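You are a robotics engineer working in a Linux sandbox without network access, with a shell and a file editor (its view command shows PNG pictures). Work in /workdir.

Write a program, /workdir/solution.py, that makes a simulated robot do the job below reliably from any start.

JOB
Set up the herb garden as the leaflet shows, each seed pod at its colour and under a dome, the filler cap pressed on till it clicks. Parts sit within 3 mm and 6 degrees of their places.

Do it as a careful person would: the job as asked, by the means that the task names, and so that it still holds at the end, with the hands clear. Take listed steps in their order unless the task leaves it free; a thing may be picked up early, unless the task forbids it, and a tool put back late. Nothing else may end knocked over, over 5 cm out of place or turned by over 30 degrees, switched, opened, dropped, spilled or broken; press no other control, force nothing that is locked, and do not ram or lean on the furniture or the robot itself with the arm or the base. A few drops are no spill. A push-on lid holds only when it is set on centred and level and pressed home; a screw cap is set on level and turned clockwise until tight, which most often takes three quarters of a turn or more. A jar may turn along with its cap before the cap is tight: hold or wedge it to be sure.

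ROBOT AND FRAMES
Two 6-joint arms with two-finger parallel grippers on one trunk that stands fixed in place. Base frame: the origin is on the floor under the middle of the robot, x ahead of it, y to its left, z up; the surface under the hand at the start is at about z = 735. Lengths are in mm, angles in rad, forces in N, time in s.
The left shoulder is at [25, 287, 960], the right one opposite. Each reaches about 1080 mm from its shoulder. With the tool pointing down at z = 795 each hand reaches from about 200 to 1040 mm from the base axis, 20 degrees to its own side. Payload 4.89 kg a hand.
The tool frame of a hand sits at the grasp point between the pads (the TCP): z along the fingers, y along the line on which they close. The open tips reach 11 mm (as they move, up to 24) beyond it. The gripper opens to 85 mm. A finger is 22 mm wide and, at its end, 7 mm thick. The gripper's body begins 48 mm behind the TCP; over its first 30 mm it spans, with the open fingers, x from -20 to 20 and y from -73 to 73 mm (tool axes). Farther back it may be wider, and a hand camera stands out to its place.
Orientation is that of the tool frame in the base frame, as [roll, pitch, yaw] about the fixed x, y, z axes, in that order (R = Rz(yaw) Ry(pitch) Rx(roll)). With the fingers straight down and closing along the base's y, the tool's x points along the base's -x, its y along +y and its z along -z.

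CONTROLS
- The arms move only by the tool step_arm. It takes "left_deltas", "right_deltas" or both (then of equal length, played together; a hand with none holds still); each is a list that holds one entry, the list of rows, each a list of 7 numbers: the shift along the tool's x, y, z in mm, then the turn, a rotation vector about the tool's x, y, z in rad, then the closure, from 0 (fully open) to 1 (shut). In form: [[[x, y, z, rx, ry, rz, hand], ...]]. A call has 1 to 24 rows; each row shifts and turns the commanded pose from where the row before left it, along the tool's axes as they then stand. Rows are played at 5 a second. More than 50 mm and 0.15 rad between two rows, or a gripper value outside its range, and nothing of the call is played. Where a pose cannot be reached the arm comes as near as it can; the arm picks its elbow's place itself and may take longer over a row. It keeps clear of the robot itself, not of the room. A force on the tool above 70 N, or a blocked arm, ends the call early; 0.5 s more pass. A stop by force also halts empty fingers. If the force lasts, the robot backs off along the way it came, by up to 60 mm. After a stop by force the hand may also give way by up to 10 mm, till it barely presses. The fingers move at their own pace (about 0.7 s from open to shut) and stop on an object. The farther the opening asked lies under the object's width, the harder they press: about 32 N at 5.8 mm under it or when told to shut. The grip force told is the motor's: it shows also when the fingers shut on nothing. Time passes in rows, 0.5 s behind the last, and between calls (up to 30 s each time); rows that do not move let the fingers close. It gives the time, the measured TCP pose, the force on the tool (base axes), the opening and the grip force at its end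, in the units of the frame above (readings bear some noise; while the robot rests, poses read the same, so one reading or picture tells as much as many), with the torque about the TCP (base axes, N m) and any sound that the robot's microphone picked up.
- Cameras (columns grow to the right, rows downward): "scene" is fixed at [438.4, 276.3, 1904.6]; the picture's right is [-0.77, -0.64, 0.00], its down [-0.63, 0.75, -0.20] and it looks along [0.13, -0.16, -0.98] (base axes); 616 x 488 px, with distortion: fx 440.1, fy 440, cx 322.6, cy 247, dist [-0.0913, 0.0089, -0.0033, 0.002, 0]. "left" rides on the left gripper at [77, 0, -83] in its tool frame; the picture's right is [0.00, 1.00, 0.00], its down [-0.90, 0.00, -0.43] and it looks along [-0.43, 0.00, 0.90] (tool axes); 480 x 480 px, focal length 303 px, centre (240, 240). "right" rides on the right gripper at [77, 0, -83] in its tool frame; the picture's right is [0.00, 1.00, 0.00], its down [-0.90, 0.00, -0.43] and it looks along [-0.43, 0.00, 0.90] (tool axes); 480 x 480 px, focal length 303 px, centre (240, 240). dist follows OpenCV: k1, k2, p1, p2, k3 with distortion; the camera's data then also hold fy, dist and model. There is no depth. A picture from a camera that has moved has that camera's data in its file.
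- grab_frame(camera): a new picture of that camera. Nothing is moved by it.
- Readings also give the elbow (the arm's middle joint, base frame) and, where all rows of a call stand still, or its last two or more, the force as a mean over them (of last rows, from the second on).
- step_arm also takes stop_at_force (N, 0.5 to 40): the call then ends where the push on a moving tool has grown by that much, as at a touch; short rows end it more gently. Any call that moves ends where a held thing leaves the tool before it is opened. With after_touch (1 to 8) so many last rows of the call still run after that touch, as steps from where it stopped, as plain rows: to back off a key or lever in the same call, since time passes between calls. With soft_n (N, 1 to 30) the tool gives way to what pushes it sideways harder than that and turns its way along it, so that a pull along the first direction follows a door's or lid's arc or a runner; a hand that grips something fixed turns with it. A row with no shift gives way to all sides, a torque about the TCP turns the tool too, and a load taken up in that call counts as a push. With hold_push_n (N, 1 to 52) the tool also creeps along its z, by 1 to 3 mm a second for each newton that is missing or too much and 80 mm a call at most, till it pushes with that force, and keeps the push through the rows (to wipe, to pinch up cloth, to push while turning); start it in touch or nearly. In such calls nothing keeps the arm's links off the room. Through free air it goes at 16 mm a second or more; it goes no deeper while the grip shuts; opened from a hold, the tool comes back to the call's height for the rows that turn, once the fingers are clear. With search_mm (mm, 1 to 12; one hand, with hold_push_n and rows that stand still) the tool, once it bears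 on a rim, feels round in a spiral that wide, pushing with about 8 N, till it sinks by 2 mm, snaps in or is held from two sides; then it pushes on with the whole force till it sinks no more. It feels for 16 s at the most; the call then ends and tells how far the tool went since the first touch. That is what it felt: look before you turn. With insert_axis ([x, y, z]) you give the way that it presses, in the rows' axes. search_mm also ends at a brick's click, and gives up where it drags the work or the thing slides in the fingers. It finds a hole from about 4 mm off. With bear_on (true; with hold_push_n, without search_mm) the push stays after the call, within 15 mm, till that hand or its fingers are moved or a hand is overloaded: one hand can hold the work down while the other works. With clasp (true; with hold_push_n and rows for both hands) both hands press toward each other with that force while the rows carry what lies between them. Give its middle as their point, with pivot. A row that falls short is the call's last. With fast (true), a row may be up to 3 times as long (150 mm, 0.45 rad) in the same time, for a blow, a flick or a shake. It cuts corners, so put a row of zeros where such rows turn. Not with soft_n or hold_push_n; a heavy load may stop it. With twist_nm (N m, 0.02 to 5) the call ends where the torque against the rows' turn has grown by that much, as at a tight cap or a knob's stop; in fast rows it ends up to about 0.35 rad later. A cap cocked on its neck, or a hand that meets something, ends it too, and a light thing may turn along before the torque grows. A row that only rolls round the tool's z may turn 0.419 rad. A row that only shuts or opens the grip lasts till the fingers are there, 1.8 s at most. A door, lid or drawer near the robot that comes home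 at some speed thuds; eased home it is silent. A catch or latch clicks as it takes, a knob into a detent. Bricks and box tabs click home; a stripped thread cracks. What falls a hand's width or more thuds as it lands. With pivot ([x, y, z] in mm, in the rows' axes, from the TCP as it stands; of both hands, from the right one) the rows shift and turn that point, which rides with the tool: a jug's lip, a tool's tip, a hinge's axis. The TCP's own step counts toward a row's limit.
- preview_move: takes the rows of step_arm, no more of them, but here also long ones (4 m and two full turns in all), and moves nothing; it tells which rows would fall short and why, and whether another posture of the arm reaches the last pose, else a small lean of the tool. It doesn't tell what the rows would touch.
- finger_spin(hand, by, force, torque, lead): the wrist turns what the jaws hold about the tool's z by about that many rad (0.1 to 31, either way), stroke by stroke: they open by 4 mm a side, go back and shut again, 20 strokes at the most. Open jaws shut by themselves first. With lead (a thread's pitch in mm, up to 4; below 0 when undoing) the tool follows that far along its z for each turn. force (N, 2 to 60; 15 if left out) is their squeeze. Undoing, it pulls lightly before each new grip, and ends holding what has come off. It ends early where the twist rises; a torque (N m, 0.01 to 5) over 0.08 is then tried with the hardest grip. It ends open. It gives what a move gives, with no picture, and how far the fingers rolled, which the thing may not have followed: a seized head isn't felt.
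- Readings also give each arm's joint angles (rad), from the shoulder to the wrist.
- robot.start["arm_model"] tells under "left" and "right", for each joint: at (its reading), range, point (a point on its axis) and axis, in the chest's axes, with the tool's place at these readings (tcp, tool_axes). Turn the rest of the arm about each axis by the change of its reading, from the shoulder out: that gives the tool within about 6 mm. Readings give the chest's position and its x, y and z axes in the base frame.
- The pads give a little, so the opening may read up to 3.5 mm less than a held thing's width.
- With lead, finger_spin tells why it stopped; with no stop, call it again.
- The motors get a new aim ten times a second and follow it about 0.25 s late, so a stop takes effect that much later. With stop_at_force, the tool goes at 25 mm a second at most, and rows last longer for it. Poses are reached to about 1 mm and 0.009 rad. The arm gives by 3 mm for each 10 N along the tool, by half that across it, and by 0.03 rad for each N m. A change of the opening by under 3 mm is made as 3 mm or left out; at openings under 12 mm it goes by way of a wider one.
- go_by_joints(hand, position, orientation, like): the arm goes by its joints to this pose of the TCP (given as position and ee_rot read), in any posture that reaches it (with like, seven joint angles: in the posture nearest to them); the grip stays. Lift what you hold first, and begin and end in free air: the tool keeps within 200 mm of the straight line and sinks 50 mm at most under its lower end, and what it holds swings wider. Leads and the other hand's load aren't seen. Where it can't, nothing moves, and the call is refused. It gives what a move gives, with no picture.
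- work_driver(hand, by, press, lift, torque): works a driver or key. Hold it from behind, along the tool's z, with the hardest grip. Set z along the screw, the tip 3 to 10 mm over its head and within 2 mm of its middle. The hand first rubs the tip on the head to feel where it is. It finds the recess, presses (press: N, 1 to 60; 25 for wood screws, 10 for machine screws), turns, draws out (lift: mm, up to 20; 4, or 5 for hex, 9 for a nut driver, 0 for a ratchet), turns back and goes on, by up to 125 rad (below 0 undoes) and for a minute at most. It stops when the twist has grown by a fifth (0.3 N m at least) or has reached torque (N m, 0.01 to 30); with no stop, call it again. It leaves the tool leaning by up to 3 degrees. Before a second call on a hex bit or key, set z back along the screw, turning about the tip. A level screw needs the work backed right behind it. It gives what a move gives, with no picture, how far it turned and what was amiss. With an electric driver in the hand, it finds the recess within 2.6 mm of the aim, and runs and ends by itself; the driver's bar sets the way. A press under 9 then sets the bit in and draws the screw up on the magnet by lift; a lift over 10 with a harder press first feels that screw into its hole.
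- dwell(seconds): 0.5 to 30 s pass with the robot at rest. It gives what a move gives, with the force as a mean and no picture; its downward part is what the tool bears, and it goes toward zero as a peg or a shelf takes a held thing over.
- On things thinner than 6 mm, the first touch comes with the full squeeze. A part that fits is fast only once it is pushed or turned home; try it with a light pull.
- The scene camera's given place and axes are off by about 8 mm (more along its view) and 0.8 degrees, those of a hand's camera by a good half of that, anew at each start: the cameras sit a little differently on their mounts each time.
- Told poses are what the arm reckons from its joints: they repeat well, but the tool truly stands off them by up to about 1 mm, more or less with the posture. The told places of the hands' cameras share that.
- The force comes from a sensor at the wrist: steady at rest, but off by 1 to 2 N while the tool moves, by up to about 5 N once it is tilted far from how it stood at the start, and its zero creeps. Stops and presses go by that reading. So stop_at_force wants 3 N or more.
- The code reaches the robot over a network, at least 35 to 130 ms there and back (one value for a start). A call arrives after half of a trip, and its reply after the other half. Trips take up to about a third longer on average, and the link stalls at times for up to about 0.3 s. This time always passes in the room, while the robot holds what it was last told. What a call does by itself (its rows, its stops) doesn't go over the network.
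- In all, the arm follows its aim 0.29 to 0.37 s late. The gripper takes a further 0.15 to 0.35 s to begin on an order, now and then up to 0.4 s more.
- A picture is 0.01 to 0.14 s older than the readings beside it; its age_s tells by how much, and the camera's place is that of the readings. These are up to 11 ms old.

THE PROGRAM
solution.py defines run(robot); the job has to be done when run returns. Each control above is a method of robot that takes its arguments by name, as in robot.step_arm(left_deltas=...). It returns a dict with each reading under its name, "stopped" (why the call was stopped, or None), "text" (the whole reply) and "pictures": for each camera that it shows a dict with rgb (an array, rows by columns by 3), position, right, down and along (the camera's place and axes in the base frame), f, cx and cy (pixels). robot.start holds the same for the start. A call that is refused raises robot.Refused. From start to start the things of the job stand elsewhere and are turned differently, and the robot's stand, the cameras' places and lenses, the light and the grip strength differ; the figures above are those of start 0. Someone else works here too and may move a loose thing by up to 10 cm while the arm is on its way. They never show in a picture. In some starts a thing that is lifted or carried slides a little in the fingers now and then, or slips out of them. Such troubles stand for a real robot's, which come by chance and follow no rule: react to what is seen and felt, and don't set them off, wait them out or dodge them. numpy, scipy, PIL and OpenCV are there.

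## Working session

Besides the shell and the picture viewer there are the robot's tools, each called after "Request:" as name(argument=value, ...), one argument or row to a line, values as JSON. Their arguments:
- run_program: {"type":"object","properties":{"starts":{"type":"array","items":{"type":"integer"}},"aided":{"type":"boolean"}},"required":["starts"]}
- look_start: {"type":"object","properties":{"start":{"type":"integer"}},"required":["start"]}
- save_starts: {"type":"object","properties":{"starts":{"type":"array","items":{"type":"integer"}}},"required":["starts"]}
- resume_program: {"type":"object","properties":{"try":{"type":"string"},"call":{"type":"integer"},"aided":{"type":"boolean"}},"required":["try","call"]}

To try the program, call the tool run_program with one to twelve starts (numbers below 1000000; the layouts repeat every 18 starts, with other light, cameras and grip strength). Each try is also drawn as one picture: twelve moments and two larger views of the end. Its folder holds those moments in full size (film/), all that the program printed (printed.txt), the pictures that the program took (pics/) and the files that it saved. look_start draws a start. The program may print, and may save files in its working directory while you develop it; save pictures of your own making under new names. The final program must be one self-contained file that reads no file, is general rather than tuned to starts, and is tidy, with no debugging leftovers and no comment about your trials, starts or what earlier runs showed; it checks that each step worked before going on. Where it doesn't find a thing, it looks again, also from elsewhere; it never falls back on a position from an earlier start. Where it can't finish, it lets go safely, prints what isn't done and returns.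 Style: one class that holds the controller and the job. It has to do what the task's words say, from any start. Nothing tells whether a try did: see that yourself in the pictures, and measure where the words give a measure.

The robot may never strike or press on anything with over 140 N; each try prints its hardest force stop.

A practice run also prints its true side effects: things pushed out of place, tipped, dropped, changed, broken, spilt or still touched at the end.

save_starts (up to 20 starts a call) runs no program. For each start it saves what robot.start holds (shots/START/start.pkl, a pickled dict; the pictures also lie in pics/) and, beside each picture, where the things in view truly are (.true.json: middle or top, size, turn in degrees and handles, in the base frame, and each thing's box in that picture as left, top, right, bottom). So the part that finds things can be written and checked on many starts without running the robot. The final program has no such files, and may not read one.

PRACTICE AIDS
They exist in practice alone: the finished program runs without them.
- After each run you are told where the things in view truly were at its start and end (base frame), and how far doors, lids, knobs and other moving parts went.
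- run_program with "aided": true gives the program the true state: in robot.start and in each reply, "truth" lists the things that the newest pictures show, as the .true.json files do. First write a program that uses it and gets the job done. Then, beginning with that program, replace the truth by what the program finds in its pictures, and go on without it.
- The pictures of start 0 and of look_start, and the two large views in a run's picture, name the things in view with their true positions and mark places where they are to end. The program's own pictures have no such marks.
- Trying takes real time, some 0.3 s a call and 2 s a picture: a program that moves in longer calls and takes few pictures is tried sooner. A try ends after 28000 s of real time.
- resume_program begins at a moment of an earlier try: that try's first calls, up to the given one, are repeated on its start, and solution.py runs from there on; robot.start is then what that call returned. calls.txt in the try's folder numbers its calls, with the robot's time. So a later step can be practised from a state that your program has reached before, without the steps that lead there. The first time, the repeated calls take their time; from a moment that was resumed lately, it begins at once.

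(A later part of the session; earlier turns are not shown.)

Request:
run_program(
  starts=[200,201,202,203,204,205,206,207,208,209],
)

```text
start 200: the program ran to its end; ended at 918 s after 437 calls; force stops 0; side effects: none; picture: runs/054_start200/film.png
truly, at the start (base frame, mm): herb garden tank middle [781.0, 80.0, 773.0], turned -89.0 degrees; water pump middle [644.0, 387.0, 761.0], turned -16.0 degrees; planting deck middle [833.0, 377.0, 751.0], turned -91.0 degrees; net pot middle [718.0, 485.0, 765.0], turned -91.0 degrees; basil seed pod middle [709.0, -288.0, 769.0], turned -93.0 degrees; sprouting dome middle [654.0, -127.0, 757.0], turned -93.0 degrees; net pot middle [717.0, 432.0, 765.0], turned -91.0 degrees; chives seed pod middle [716.0, -130.0, 769.0], turned -93.0 degrees; sprouting dome middle [616.0, -178.0, 757.0], turned -93.0 degrees; net pot middle [716.0, 379.0, 765.0], turned -91.0 degrees; dill seed pod middle [712.0, -235.0, 769.0], turned -93.0 degrees; sprouting dome middle [650.0, -232.0, 757.0], turned -93.0 degrees; net pot middle [715.0, 327.0, 765.0], turned -91.0 degrees; mint seed pod middle [707.0, -341.0, 769.0], turned -93.0 degrees; sprouting dome middle [611.0, -283.0, 757.0], turned -93.0 degrees; net pot middle [713.0, 274.0, 765.0], turned -91.0 degrees
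truly, at the end (base frame, mm): herb garden tank middle [781.0, 80.0, 773.0], turned -89.0 degrees; planting deck middle [768.0, 79.0, 817.0], turned -89.0 degrees; net pot middle [758.0, -17.0, 797.0], turned -110.0 degrees; basil seed pod middle [756.0, 175.0, 805.0], turned -31.0 degrees; sprouting dome middle [756.0, 125.0, 829.0], turned -31.0 degrees; net pot middle [757.0, 78.0, 797.0], turned 116.0 degrees; chives seed pod middle [756.0, 126.0, 805.0], turned -31.0 degrees; sprouting dome middle [758.0, 78.0, 829.0], turned -124.0 degrees; net pot middle [756.0, 126.0, 797.0], turned 137.0 degrees; dill seed pod middle [758.0, 79.0, 805.0], turned -46.0 degrees; sprouting dome middle [758.0, -18.0, 829.0], turned -28.0 degrees; net pot middle [757.0, 30.0, 797.0], turned 156.0 degrees; mint seed pod middle [757.0, 31.0, 805.0], turned -31.0 degrees; sprouting dome middle [755.0, 173.0, 829.0], turned -31.0 degrees; net pot middle [756.0, 174.0, 797.0], turned -172.0 degrees; chilli seed pod middle [759.0, -16.0, 805.0], turned -32.0 degrees
The herb garden is set up.

start 201: the program ran to its end; ended at 1070 s after 495 calls; force stops 0; side effects: none; picture: runs/054_start201/film.png
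truly, at the start (base frame, mm): herb garden tank middle [433.0, -10.0, 773.0], turned -82.0 degrees; water pump middle [297.0, 339.0, 761.0], turned -70.0 degrees; planting deck middle [527.0, 306.0, 751.0], turned -92.0 degrees; net pot middle [360.0, 439.0, 759.0], turned -126.0 degrees; basil seed pod middle [396.0, -366.0, 769.0], turned -150.0 degrees; sprouting dome middle [372.0, -206.0, 757.0], turned -92.0 degrees; net pot middle [412.0, 363.0, 765.0], turned -92.0 degrees; chives seed pod middle [434.0, -208.0, 769.0], turned -92.0 degrees; sprouting dome middle [334.0, -257.0, 757.0], turned -92.0 degrees; net pot middle [410.0, 311.0, 765.0], turned -92.0 degrees; dill seed pod middle [430.0, -314.0, 769.0], turned -92.0 degrees; sprouting dome middle [368.0, -311.0, 757.0], turned -92.0 degrees; net pot middle [408.0, 258.0, 765.0], turned -92.0 degrees; mint seed pod middle [426.0, -419.0, 769.0], turned -92.0 degrees; sprouting dome middle [330.0, -363.0, 757.0], turned -92.0 degrees; net pot middle [405.0, 205.0, 765.0], turned -92.0 degrees
truly, at the end (base frame, mm): herb garden tank middle [433.0, -10.0, 773.0], turned -82.0 degrees; planting deck middle [420.0, -12.0, 817.0], turned -82.0 degrees; net pot middle [423.0, -109.0, 797.0], turned 145.0 degrees; basil seed pod middle [394.0, 82.0, 805.0], turned -81.0 degrees; sprouting dome middle [416.0, -62.0, 829.0], turned -51.0 degrees; net pot middle [402.0, 33.0, 797.0], turned 164.0 degrees; chives seed pod middle [401.0, 34.0, 805.0], turned -31.0 degrees; sprouting dome middle [394.0, 83.0, 829.0], turned -23.0 degrees; net pot middle [416.0, -61.0, 797.0], turned -159.0 degrees; dill seed pod middle [408.0, -13.0, 805.0], turned -40.0 degrees; sprouting dome middle [408.0, -13.0,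 829.0], turned -136.0 degrees; net pot middle [408.0, -13.0, 797.0], turned -165.0 degrees; mint seed pod middle [414.0, -61.0, 805.0], turned -8.0 degrees; sprouting dome middle [423.0, -109.0, 829.0], turned -8.0 degrees; net pot middle [394.0, 82.0, 797.0], turned -139.0 degrees; chilli seed pod middle [423.0, -108.0, 805.0], turned -22.0 degrees
The herb garden is set up.

start 202: the program did not end by itself; ended at 204 s after 80 calls; force stops 0; side effects: none; picture: runs/054_start202/film.png
truly, at the start (base frame, mm): herb garden tank middle [617.0, 36.0, 773.0], turned -90.0 degrees; water pump middle [463.0, 373.0, 761.0], turned 6.0 degrees; planting deck middle [691.0, 366.0, 751.0], turned -88.0 degrees; net pot middle [571.0, 469.0, 765.0], turned -88.0 degrees; basil seed pod middle [571.0, -328.0, 769.0], turned -88.0 degrees; sprouting dome middle [503.0, -172.0, 757.0], turned -88.0 degrees; net pot middle [525.0, 453.0, 755.0], turned -16.0 degrees; chives seed pod middle [595.0, -174.0, 769.0], turned -164.0 degrees; sprouting dome middle [469.0, -226.0, 757.0], turned -88.0 degrees; net pot middle [573.0, 362.0, 765.0], turned -89.0 degrees; dill seed pod middle [569.0, -275.0, 769.0], turned -88.0 degrees; sprouting dome middle [507.0, -278.0, 757.0], turned -88.0 degrees; net pot middle [575.0, 310.0, 765.0], turned -88.0 degrees; mint seed pod middle [574.0, -381.0, 769.0], turned -88.0 degrees; sprouting dome middle [474.0, -332.0, 757.0], turned -88.0 degrees; net pot middle [577.0, 258.0, 765.0], turned -88.0 degrees
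truly, at the end (base frame, mm): herb garden tank middle [617.0, 36.0, 773.0], turned -90.0 degrees; water pump middle [636.0, 36.0, 766.0], turned 91.0 degrees; planting deck middle [691.0, 366.0, 751.0], turned -88.0 degrees; net pot middle [571.0, 469.0, 765.0], turned -88.0 degrees; basil seed pod middle [571.0, -328.0, 769.0], turned -88.0 degrees; sprouting dome middle [503.0, -172.0, 757.0], turned -88.0 degrees; net pot middle [525.0, 453.0, 755.0], turned -16.0 degrees; chives seed pod middle [595.0, -174.0, 769.0], turned -164.0 degrees; sprouting dome middle [469.0, -226.0, 757.0], turned -88.0 degrees; dill seed pod middle [569.0, -275.0, 769.0], turned -88.0 degrees; sprouting dome middle [507.0, -278.0, 757.0], turned -88.0 degrees; mint seed pod middle [574.0, -381.0, 769.0], turned -88.0 degrees; sprouting dome middle [474.0, -332.0, 757.0], turned -88.0 degrees; net pot middle [577.0, 258.0, 765.0], turned -88.0 degrees; chilli seed pod middle [533.0, -226.0, 769.0], turned 157.0 degrees; sprouting dome middle [512.0, -383.0, 757.0], turned -88.0 degrees

start 203: the program ran to its end; ended at 942 s after 434 calls; force stops 0; side effects: none; picture: runs/054_start203/film.png
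truly, at the start (base frame, mm): herb garden tank middle [810.0, 33.0, 773.0], turned -89.0 degrees; water pump middle [713.0, 393.0, 761.0], turned 169.0 degrees; planting deck middle [895.0, 358.0, 751.0], turned -84.0 degrees; net pot middle [721.0, 466.0, 765.0], turned -20.0 degrees; basil seed pod middle [772.0, -336.0, 769.0], turned -89.0 degrees; sprouting dome middle [706.0, -179.0, 757.0], turned -89.0 degrees; net pot middle [773.0, 398.0, 765.0], turned -84.0 degrees; chives seed pod middle [768.0, -178.0, 769.0], turned -89.0 degrees; sprouting dome middle [671.0, -232.0, 757.0], turned -89.0 degrees; net pot middle [779.0, 345.0, 765.0], turned -84.0 degrees; dill seed pod middle [770.0, -283.0, 769.0], turned -89.0 degrees; sprouting dome middle [708.0, -284.0, 757.0], turned -89.0 degrees; net pot middle [785.0, 293.0, 765.0], turned -84.0 degrees; mint seed pod middle [773.0, -389.0, 769.0], turned -89.0 degrees; sprouting dome middle [674.0, -338.0, 757.0], turned -89.0 degrees; net pot middle [790.0, 240.0, 765.0], turned -84.0 degrees
truly, at the end (base frame, mm): herb garden tank middle [810.0, 33.0, 773.0], turned -89.0 degrees; planting deck middle [797.0, 33.0, 817.0], turned -89.0 degrees; net pot middle [784.0, 80.0, 797.0], turned -95.0 degrees; basil seed pod middle [784.0, 129.0, 805.0], turned -26.0 degrees; sprouting dome middle [785.0, 80.0, 829.0], turned -25.0 degrees; net pot middle [786.0, -16.0, 797.0], turned -159.0 degrees; chives seed pod middle [784.0, 80.0, 805.0], turned -28.0 degrees; sprouting dome middle [787.0, 33.0, 829.0], turned -134.0 degrees; net pot middle [786.0, 32.0, 797.0], turned -54.0 degrees; dill seed pod middle [786.0, 32.0, 805.0], turned -44.0 degrees; sprouting dome middle [787.0, -64.0, 829.0],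 turned -13.0 degrees; net pot middle [784.0, 129.0, 797.0], turned -115.0 degrees; mint seed pod middle [786.0, -15.0, 805.0], turned -27.0 degrees; sprouting dome middle [786.0, -15.0, 829.0], turned 47.0 degrees; net pot middle [787.0, -64.0, 797.0], turned -158.0 degrees; chilli seed pod middle [786.0, -63.0, 805.0], turned -29.0 degrees
The herb garden is set up.

start 204: the program ran to its end; ended at 886 s after 435 calls; force stops 0; side effects: none; picture: runs/054_start204/film.png
truly, at the start (base frame, mm): herb garden tank middle [608.0, 43.0, 773.0], turned -96.0 degrees; water pump middle [457.0, 339.0, 761.0], turned 91.0 degrees; planting deck middle [686.0, 356.0, 751.0], turned -92.0 degrees; net pot middle [572.0, 466.0, 765.0], turned -92.0 degrees; basil seed pod middle [570.0, -318.0, 769.0], turned -90.0 degrees; sprouting dome middle [508.0, -159.0, 757.0], turned -90.0 degrees; net pot middle [571.0, 413.0, 765.0], turned -92.0 degrees; chives seed pod middle [570.0, -159.0, 769.0], turned -90.0 degrees; sprouting dome middle [472.0, -212.0, 757.0], turned -90.0 degrees; net pot middle [480.0, 398.0, 765.0], turned -75.0 degrees; dill seed pod middle [570.0, -265.0, 769.0], turned -90.0 degrees; sprouting dome middle [508.0, -265.0, 757.0], turned -90.0 degrees; net pot middle [567.0, 308.0, 765.0], turned -92.0 degrees; mint seed pod middle [570.0, -371.0, 769.0], turned -90.0 degrees; sprouting dome middle [472.0, -318.0, 757.0], turned -90.0 degrees; net pot middle [565.0, 255.0, 765.0], turned -92.0 degrees
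truly, at the end (base frame, mm): herb garden tank middle [608.0, 43.0, 773.0], turned -96.0 degrees; planting deck middle [595.0, 45.0, 817.0], turned -96.0 degrees; net pot middle [583.0, 47.0, 797.0], turned -171.0 degrees; basil seed pod middle [592.0, 141.0, 805.0], turned -41.0 degrees; sprouting dome middle [578.0, -2.0, 829.0], turned -35.0 degrees; net pot middle [574.0, -50.0, 797.0], turned -174.0 degrees; chives seed pod middle [588.0, 95.0, 805.0], turned -36.0 degrees; sprouting dome middle [591.0, 141.0, 829.0], turned -31.0 degrees; net pot middle [579.0, -1.0, 797.0], turned -80.0 degrees; dill seed pod middle [584.0, 46.0, 805.0], turned -50.0 degrees; sprouting dome middle [574.0, -50.0, 829.0], turned -37.0 degrees; net pot middle [592.0, 141.0, 797.0], turned 179.0 degrees; mint seed pod middle [578.0, -1.0, 805.0], turned -37.0 degrees; sprouting dome middle [584.0, 46.0, 829.0], turned 27.0 degrees; net pot middle [588.0, 94.0, 797.0], turned -102.0 degrees; chilli seed pod middle [574.0, -50.0, 805.0], turned -37.0 degrees
The herb garden is set up.

start 205: the program ran to its end; ended at 903 s after 429 calls; force stops 0; side effects: none; picture: runs/054_start205/film.png
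truly, at the start (base frame, mm): herb garden tank middle [422.0, 5.0, 773.0], turned 179.0 degrees; water pump middle [352.0, 308.0, 761.0], turned -89.0 degrees; planting deck middle [559.0, 310.0, 751.0], turned -89.0 degrees; net pot middle [327.0, 431.0, 765.0], turned 96.0 degrees; basil seed pod middle [420.0, -381.0, 769.0], turned -93.0 degrees; sprouting dome middle [366.0, -220.0, 757.0], turned -93.0 degrees; net pot middle [440.0, 362.0, 765.0], turned -89.0 degrees; chives seed pod middle [428.0, -223.0, 769.0], turned -93.0 degrees; sprouting dome middle [328.0, -270.0, 757.0], turned -93.0 degrees; net pot middle [442.0, 309.0, 765.0], turned -89.0 degrees; dill seed pod middle [423.0, -328.0, 769.0], turned -93.0 degrees; sprouting dome middle [361.0, -325.0, 757.0], turned -93.0 degrees; net pot middle [442.0, 256.0, 765.0], turned -89.0 degrees; mint seed pod middle [417.0, -434.0, 769.0], turned -93.0 degrees; sprouting dome middle [322.0, -376.0, 757.0], turned -93.0 degrees; net pot middle [382.0, 215.0, 765.0], turned 86.0 degrees
truly, at the end (base frame, mm): herb garden tank middle [422.0, 5.0, 773.0], turned 179.0 degrees; planting deck middle [422.0, 18.0, 817.0], turned 179.0 degrees; net pot middle [325.0, 32.0, 797.0], turned 50.0 degrees; sprouting dome middle [325.0, 31.0, 829.0], turned -95.0 degrees; chilli seed pod middle [324.0, 32.0, 805.0], turned 24.0 degrees; lamp post middle [421.0, -56.0, 857.0], turned -1.0 degrees; grow lamp hood middle [422.0, -4.0, 940.0], turned 179.0 degrees; filler cap middle [421.0, -19.0, 826.0], turned 83.0 degrees
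The herb garden is set up.

start 206: the program ran to its end; ended at 859 s after 421 calls; force stops 0; side effects: none; picture: runs/054_start206/film.png
truly, at the start (base frame, mm): herb garden tank middle [371.0, 142.0, 773.0], turned -102.0 degrees; water pump middle [318.0, 467.0, 761.0], turned 149.0 degrees; planting deck middle [542.0, 445.0, 751.0], turned -90.0 degrees; net pot middle [425.0, 551.0, 765.0], turned -90.0 degrees; basil seed pod middle [432.0, -221.0, 769.0], turned -87.0 degrees; sprouting dome middle [362.0, -66.0, 757.0], turned -87.0 degrees; net pot middle [425.0, 498.0, 765.0], turned -90.0 degrees; chives seed pod middle [423.0, -63.0, 769.0], turned -87.0 degrees; sprouting dome middle [328.0, -121.0, 757.0], turned -87.0 degrees; net pot middle [425.0, 445.0, 765.0], turned -90.0 degrees; dill seed pod middle [429.0, -168.0, 769.0], turned -87.0 degrees; sprouting dome middle [367.0, -172.0, 757.0], turned -87.0 degrees; net pot middle [332.0, 325.0, 765.0], turned 18.0 degrees; mint seed pod middle [434.0, -274.0, 769.0], turned -87.0 degrees; sprouting dome middle [334.0, -226.0, 757.0], turned -87.0 degrees; net pot middle [425.0, 339.0, 765.0], turned -90.0 degrees
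truly, at the end (base frame, mm): herb garden tank middle [371.0, 142.0, 773.0], turned -102.0 degrees; planting deck middle [359.0, 145.0, 817.0], turned -102.0 degrees; net pot middle [367.0, 241.0, 797.0], turned -57.0 degrees; basil seed pod middle [366.0, 241.0, 805.0], turned -39.0 degrees; sprouting dome middle [347.0, 147.0, 829.0], turned -82.0 degrees; net pot middle [328.0, 53.0, 797.0], turned 150.0 degrees; chives seed pod middle [356.0, 194.0, 805.0], turned -69.0 degrees; sprouting dome middle [337.0, 99.0, 829.0], turned -22.0 degrees; net pot middle [338.0, 99.0, 797.0], turned 142.0 degrees; dill seed pod middle [348.0, 147.0, 805.0], turned -97.0 degrees; sprouting dome middle [367.0, 241.0, 829.0], turned -41.0 degrees; net pot middle [347.0, 147.0, 797.0], turned 37.0 degrees; mint seed pod middle [337.0, 100.0, 805.0], turned -39.0 degrees; sprouting dome middle [329.0, 54.0, 829.0], turned -41.0 degrees; net pot middle [357.0, 193.0, 797.0], turned -179.0 degrees; chilli seed pod middle [328.0, 54.0, 805.0], turned 42.0 degrees
The herb garden is set up.

start 207: the program ran to its end; ended at 971 s after 459 calls; force stops 0; side effects: none; picture: runs/054_start207/film.png
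truly, at the start (base frame, mm): herb garden tank middle [622.0, 46.0, 773.0], turned -84.0 degrees; water pump middle [517.0, 337.0, 761.0], turned -87.0 degrees; planting deck middle [687.0, 369.0, 751.0], turned -84.0 degrees; net pot middle [439.0, 464.0, 765.0], turned -48.0 degrees; basil seed pod middle [573.0, -322.0, 769.0], turned -85.0 degrees; sprouting dome middle [497.0, -169.0, 757.0], turned -85.0 degrees; net pot middle [565.0, 408.0, 765.0], turned -84.0 degrees; chives seed pod middle [559.0, -164.0, 769.0], turned -85.0 degrees; sprouting dome middle [466.0, -225.0, 757.0], turned -85.0 degrees; net pot middle [571.0, 356.0, 765.0], turned -84.0 degrees; dill seed pod middle [599.0, -278.0, 769.0], turned 70.0 degrees; sprouting dome middle [506.0, -275.0, 757.0], turned -85.0 degrees; net pot middle [470.0, 226.0, 765.0], turned 21.0 degrees; mint seed pod middle [665.0, -415.0, 765.0], turned 142.0 degrees; sprouting dome middle [475.0, -330.0, 757.0], turned -85.0 degrees; net pot middle [583.0, 251.0, 765.0], turned -84.0 degrees
truly, at the end (base frame, mm): herb garden tank middle [622.0, 46.0, 773.0], turned -84.0 degrees; planting deck middle [609.0, 44.0, 817.0], turned -84.0 degrees; net pot middle [608.0, -53.0, 797.0], turned -147.0 degrees; basil seed pod middle [588.0, 138.0, 805.0], turned -17.0 degrees; sprouting dome middle [597.0, 43.0, 829.0], turned -53.0 degrees; net pot middle [597.0, 43.0, 797.0], turned -168.0 degrees; chives seed pod middle [593.0, 91.0, 805.0], turned -18.0 degrees; sprouting dome middle [608.0, -53.0, 829.0], turned -34.0 degrees; net pot middle [592.0, 90.0, 797.0], turned -157.0 degrees; dill seed pod middle [598.0, 42.0, 805.0], turned 106.0 degrees; sprouting dome middle [592.0, 90.0, 829.0],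 turned -3.0 degrees; net pot middle [587.0, 137.0, 797.0], turned -33.0 degrees; mint seed pod middle [602.0, -6.0, 805.0], turned -137.0 degrees; sprouting dome middle [603.0, -5.0, 829.0], turned 9.0 degrees; net pot middle [603.0, -5.0, 797.0], turned -138.0 degrees; chilli seed pod middle [607.0, -53.0, 805.0], turned -20.0 degrees
The herb garden is set up.

start 208: the program ran to its end; ended at 923 s after 426 calls; force stops 0; side effects: none; picture: runs/054_start208/film.png
truly, at the start (base frame, mm): herb garden tank middle [411.0, -22.0, 773.0], turned -89.0 degrees; water pump middle [255.0, 325.0, 761.0], turned -79.0 degrees; planting deck middle [468.0, 283.0, 751.0], turned -91.0 degrees; net pot middle [354.0, 392.0, 765.0], turned -91.0 degrees; basil seed pod middle [370.0, -383.0, 769.0], turned -88.0 degrees; sprouting dome middle [303.0, -226.0, 757.0], turned -88.0 degrees; net pot middle [353.0, 339.0, 765.0], turned -91.0 degrees; chives seed pod middle [365.0, -224.0, 769.0], turned -88.0 degrees; sprouting dome middle [269.0, -280.0, 757.0], turned -88.0 degrees; net pot middle [351.0, 286.0, 765.0], turned -91.0 degrees; dill seed pod middle [401.0, -322.0, 769.0], turned -83.0 degrees; sprouting dome middle [307.0, -332.0, 757.0], turned -88.0 degrees; net pot middle [279.0, 249.0, 765.0], turned -80.0 degrees; mint seed pod middle [372.0, -435.0, 769.0], turned -88.0 degrees; sprouting dome middle [272.0, -386.0, 757.0], turned -88.0 degrees; net pot middle [349.0, 180.0, 765.0], turned -91.0 degrees
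truly, at the end (base frame, mm): herb garden tank middle [411.0, -22.0, 773.0], turned -89.0 degrees; planting deck middle [398.0, -23.0, 817.0], turned -89.0 degrees; net pot middle [389.0, -119.0, 797.0], turned -166.0 degrees; basil seed pod middle [385.0, 74.0, 805.0], turned -25.0 degrees; sprouting dome middle [385.0, 73.0, 829.0], turned -41.0 degrees; net pot middle [386.0, -23.0, 797.0], turned -48.0 degrees; chives seed pod middle [385.0, 25.0, 805.0], turned -28.0 degrees; sprouting dome middle [390.0, -118.0, 829.0], turned -42.0 degrees; net pot middle [388.0, -71.0, 797.0], turned -134.0 degrees; dill seed pod middle [386.0, -23.0, 805.0], turned -38.0 degrees; sprouting dome middle [386.0, 26.0, 829.0], turned -6.0 degrees; net pot middle [385.0, 73.0, 797.0], turned -107.0 degrees; sprouting dome middle [388.0, -70.0, 829.0], turned -12.0 degrees; net pot middle [386.0, 26.0, 797.0], turned -133.0 degrees; sprouting dome middle [386.0, -22.0, 829.0], turned -27.0 degrees; lamp post middle [472.0, -20.0, 857.0], turned 91.0 degrees
The herb garden is set up.

start 209: the program ran to its end; ended at 914 s after 445 calls; force stops 0; side effects: none; picture: runs/054_start209/film.png
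truly, at the start (base frame, mm): herb garden tank middle [480.0, 140.0, 773.0], turned -90.0 degrees; water pump middle [336.0, 472.0, 761.0], turned -80.0 degrees; planting deck middle [548.0, 437.0, 751.0], turned -91.0 degrees; net pot middle [433.0, 545.0, 765.0], turned -91.0 degrees; basil seed pod middle [414.0, -238.0, 769.0], turned -87.0 degrees; sprouting dome middle [345.0, -83.0, 757.0], turned -87.0 degrees; net pot middle [432.0, 493.0, 765.0], turned -91.0 degrees; chives seed pod middle [438.0, -83.0, 769.0], turned -142.0 degrees; sprouting dome middle [312.0, -137.0, 757.0], turned -87.0 degrees; net pot middle [352.0, 411.0, 765.0], turned 113.0 degrees; dill seed pod middle [412.0, -186.0, 769.0], turned -87.0 degrees; sprouting dome middle [350.0, -188.0, 757.0], turned -87.0 degrees; net pot middle [429.0, 387.0, 765.0], turned -91.0 degrees; mint seed pod middle [417.0, -291.0, 769.0], turned -87.0 degrees; sprouting dome middle [316.0, -243.0, 757.0], turned -87.0 degrees; net pot middle [391.0, 314.0, 765.0], turned 79.0 degrees
truly, at the end (base frame, mm): herb garden tank middle [480.0, 140.0, 773.0], turned -90.0 degrees; planting deck middle [467.0, 140.0, 817.0], turned -90.0 degrees; net pot middle [454.0, 237.0, 797.0], turned 165.0 degrees; basil seed pod middle [454.0, 237.0, 805.0], turned -27.0 degrees; sprouting dome middle [455.0, 188.0, 829.0], turned -41.0 degrees; net pot middle [455.0, 188.0, 797.0], turned 151.0 degrees; chives seed pod middle [455.0, 189.0, 805.0], turned -112.0 degrees; sprouting dome middle [455.0, 140.0, 829.0], turned -117.0 degrees; net pot middle [455.0, 140.0, 797.0], turned 99.0 degrees; dill seed pod middle [454.0, 142.0, 805.0], turned -87.0 degrees; sprouting dome middle [455.0, 44.0, 829.0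], turned -29.0 degrees; net pot middle [455.0, 92.0, 797.0], turned -168.0 degrees; mint seed pod middle [454.0, 92.0, 805.0], turned -28.0 degrees; sprouting dome middle [455.0, 92.0, 829.0], turned -54.0 degrees; net pot middle [455.0, 44.0, 797.0], turned 18.0 degrees; chilli seed pod middle [455.0, 45.0, 805.0], turned -41.0 degrees
The herb garden is set up.
```

```bash
cd /workdir/runs/054_start202; ls; cat printed.txt; tail -30 calls.txt; ls -la --time-style=full-iso pics | tail -12; ls -la --time-style=full-iso
```

```text
calls.txt
film
film.png
pics
printed.txt
solution.py
51 148.1 s grab_frame
52 149.7 s step_arm
53 151.7 s step_arm
54 153.3 s step_arm
55 155.3 s step_arm
56 157.3 s step_arm
57 160.8 s step_arm
58 160.9 s grab_frame
59 164.8 s step_arm
60 164.9 s grab_frame
61 169.0 s step_arm
62 169.1 s grab_frame
63 171.4 s step_arm
64 171.6 s grab_frame
65 175.7 s step_arm
66 175.8 s grab_frame
67 181.4 s step_arm
68 181.5 s grab_frame
69 185.4 s step_arm
70 187.4 s step_arm
71 187.6 s grab_frame
72 190.0 s step_arm
73 193.5 s step_arm
74 193.6 s grab_frame
75 195.3 s step_arm
76 197.7 s step_arm
77 199.3 s step_arm
78 201.3 s step_arm
79 203.5 s step_arm
80 203.7 s grab_frame
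-rw-r--r-- 1 agent agent    196 1970-01-01 00:00:00.000000000 +0000 080_left.json
-rw-r--r-- 1 agent agent 315372 1970-01-01 00:00:00.000000000 +0000 080_left.png
-rw-r--r-- 1 agent agent    194 1970-01-01 00:00:00.000000000 +0000 083_left.json
-rw-r--r-- 1 agent agent 324650 1970-01-01 00:00:00.000000000 +0000 083_left.png
-rw-r--r-- 1 agent agent    196 1970-01-01 00:00:00.000000000 +0000 085_left.json
-rw-r--r-- 1 agent agent 321028 1970-01-01 00:00:00.000000000 +0000 085_left.png
-rw-r--r-- 1 agent agent    194 1970-01-01 00:00:00.000000000 +0000 089_left.json
-rw-r--r-- 1 agent agent 306401 1970-01-01 00:00:00.000000000 +0000 089_left.png
-rw-r--r-- 1 agent agent    191 1970-01-01 00:00:00.000000000 +0000 092_left.json
-rw-r--r-- 1 agent agent 299147 1970-01-01 00:00:00.000000000 +0000 092_left.png
-rw-r--r-- 1 agent agent    195 1970-01-01 00:00:00.000000000 +0000 099_left.json
-rw-r--r-- 1 agent agent 304026 1970-01-01 00:00:00.000000000 +0000 099_left.png
total 1420
drwxr-xr-x   4 agent agent    4096 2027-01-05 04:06:05.126017173 +0000 .
drwxr-xr-x 197 agent agent    4096 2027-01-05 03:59:56.970003717 +0000 ..
-rw-r--r--   1 agent agent    1612 1970-01-01 00:00:00.000000000 +0000 calls.txt
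drwxr-xr-x   2 agent agent    4096 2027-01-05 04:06:05.094017172 +0000 film
-rw-r--r--   1 agent agent 1333258 1970-01-01 00:00:00.000000000 +0000 film.png
drwxr-xr-x   2 agent agent    4096 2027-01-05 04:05:47.533228645 +0000 pics
-rw-r--r--   1 agent agent       0 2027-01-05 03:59:07.574235564 +0000 printed.txt
-rw-r--r--   1 agent agent   96921 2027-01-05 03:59:07.279480562 +0000 solution.py
```

View /workdir/runs/054_start202/film.png

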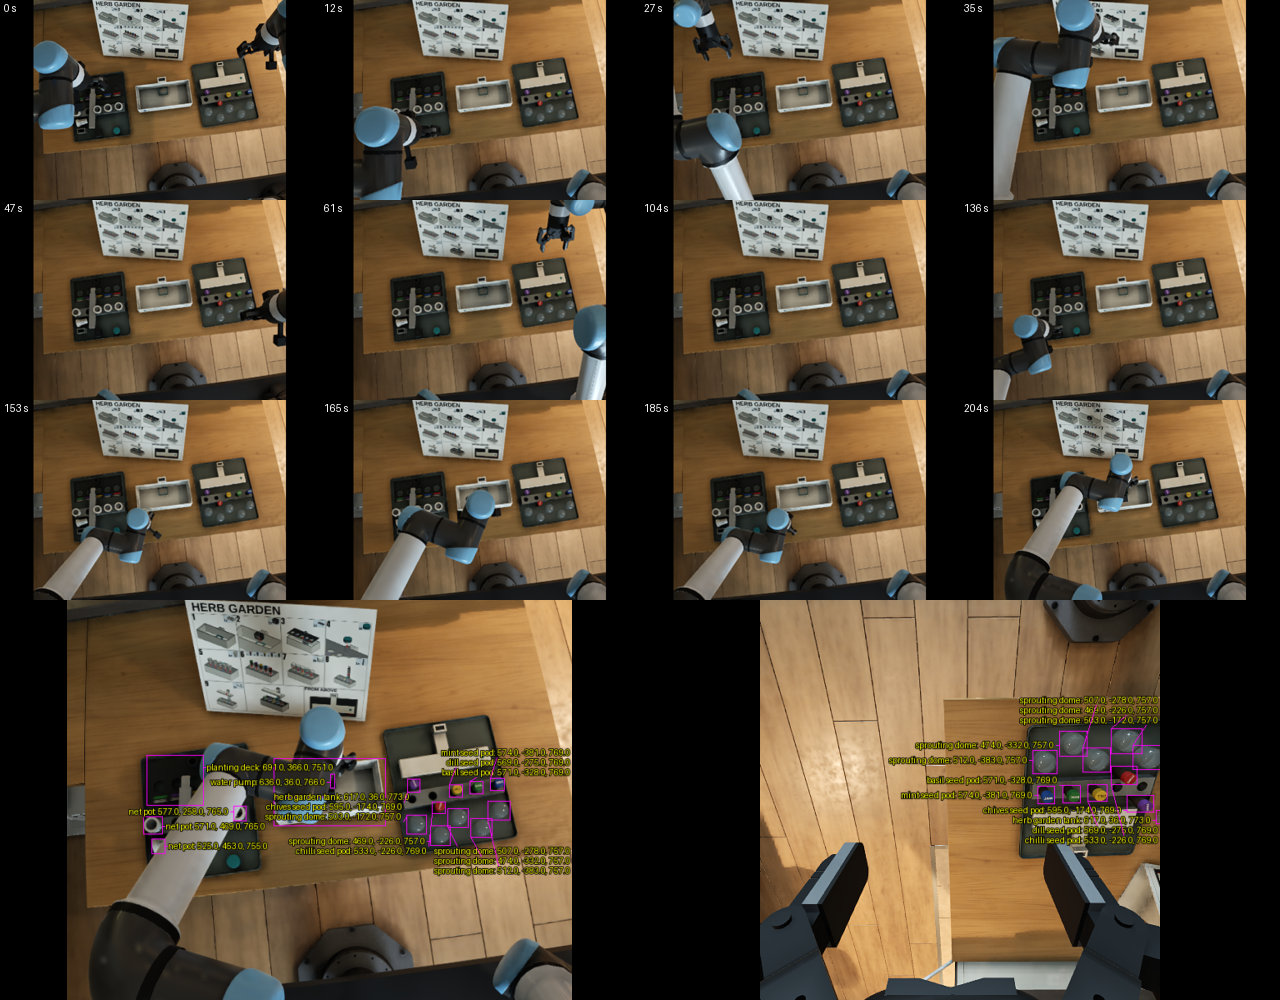

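```bash
cd /workdir/runs; for d in 054_*; do echo $d $(stat -c '%y' $d/solution.py | cut -c12-19) $(stat -c '%y' $d/pics | cut -c12-19) $(stat -c '%y' $d/film | cut -c12-19) $(wc -l < $d/calls.txt); done; free -m; cat /sys/fs/cgroup/memory.max /sys/fs/cgroup/memory.events /sys/fs/cgroup/memory.peak 2>/dev/null; dmesg 2>/dev/null | tail -5; ls -d *start64 *start85 *start89 *start92; cat ../dev/build.py
```

```text
054_start200 03:59:32 04:20:16 04:20:48 437
054_start201 03:59:56 04:24:41 04:25:16 495
054_start202 03:59:07 04:05:47 04:06:05 80
054_start203 03:59:07 04:20:43 04:21:15 434
054_start204 03:59:56 04:19:52 04:20:24 435
054_start205 03:59:08 04:19:54 04:20:26 429
054_start206 03:59:32 04:19:07 04:19:39 421
054_start207 03:59:33 04:21:47 04:22:19 459
054_start208 03:59:08 04:19:40 04:20:12 426
054_start209 03:59:33 04:20:11 04:20:43 445
               total        used        free      shared  buff/cache   available
Mem:            3984         381        3609          13         236        3603
Swap:              0           0           0
032_start64
034_start64
037_start64
038_start64
041_start64
043_start64
046_start85
047_start89
047_start92
049_start85
049_start89
049_start92
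050_start85
050_start92
052_start92
import sys,glob,re
a=dict(x.split('=') for x in sys.argv[1:])
s=''.join(open(f).read() for f in sorted(glob.glob('/workdir/dev/src/*.py')))
if 'final' in a:
    s=''.join(l for l in s.splitlines(True) if not l.rstrip().endswith('#D'))
else:
    r=list(zip(a['run'].split(','),map(int,a['call'].split(',')))) if 'run' in a else None
    s+=f"\nRESUME={r}\nSTOP_AT={a.get('stop',99)}\n"+open('/workdir/dev/debug.py').read()+(open(a['extra']).read() if 'extra' in a else '')
compile(s,'s','exec'); open('/workdir/solution.py','w').write(s); print(len(s.splitlines()),'lines')
```

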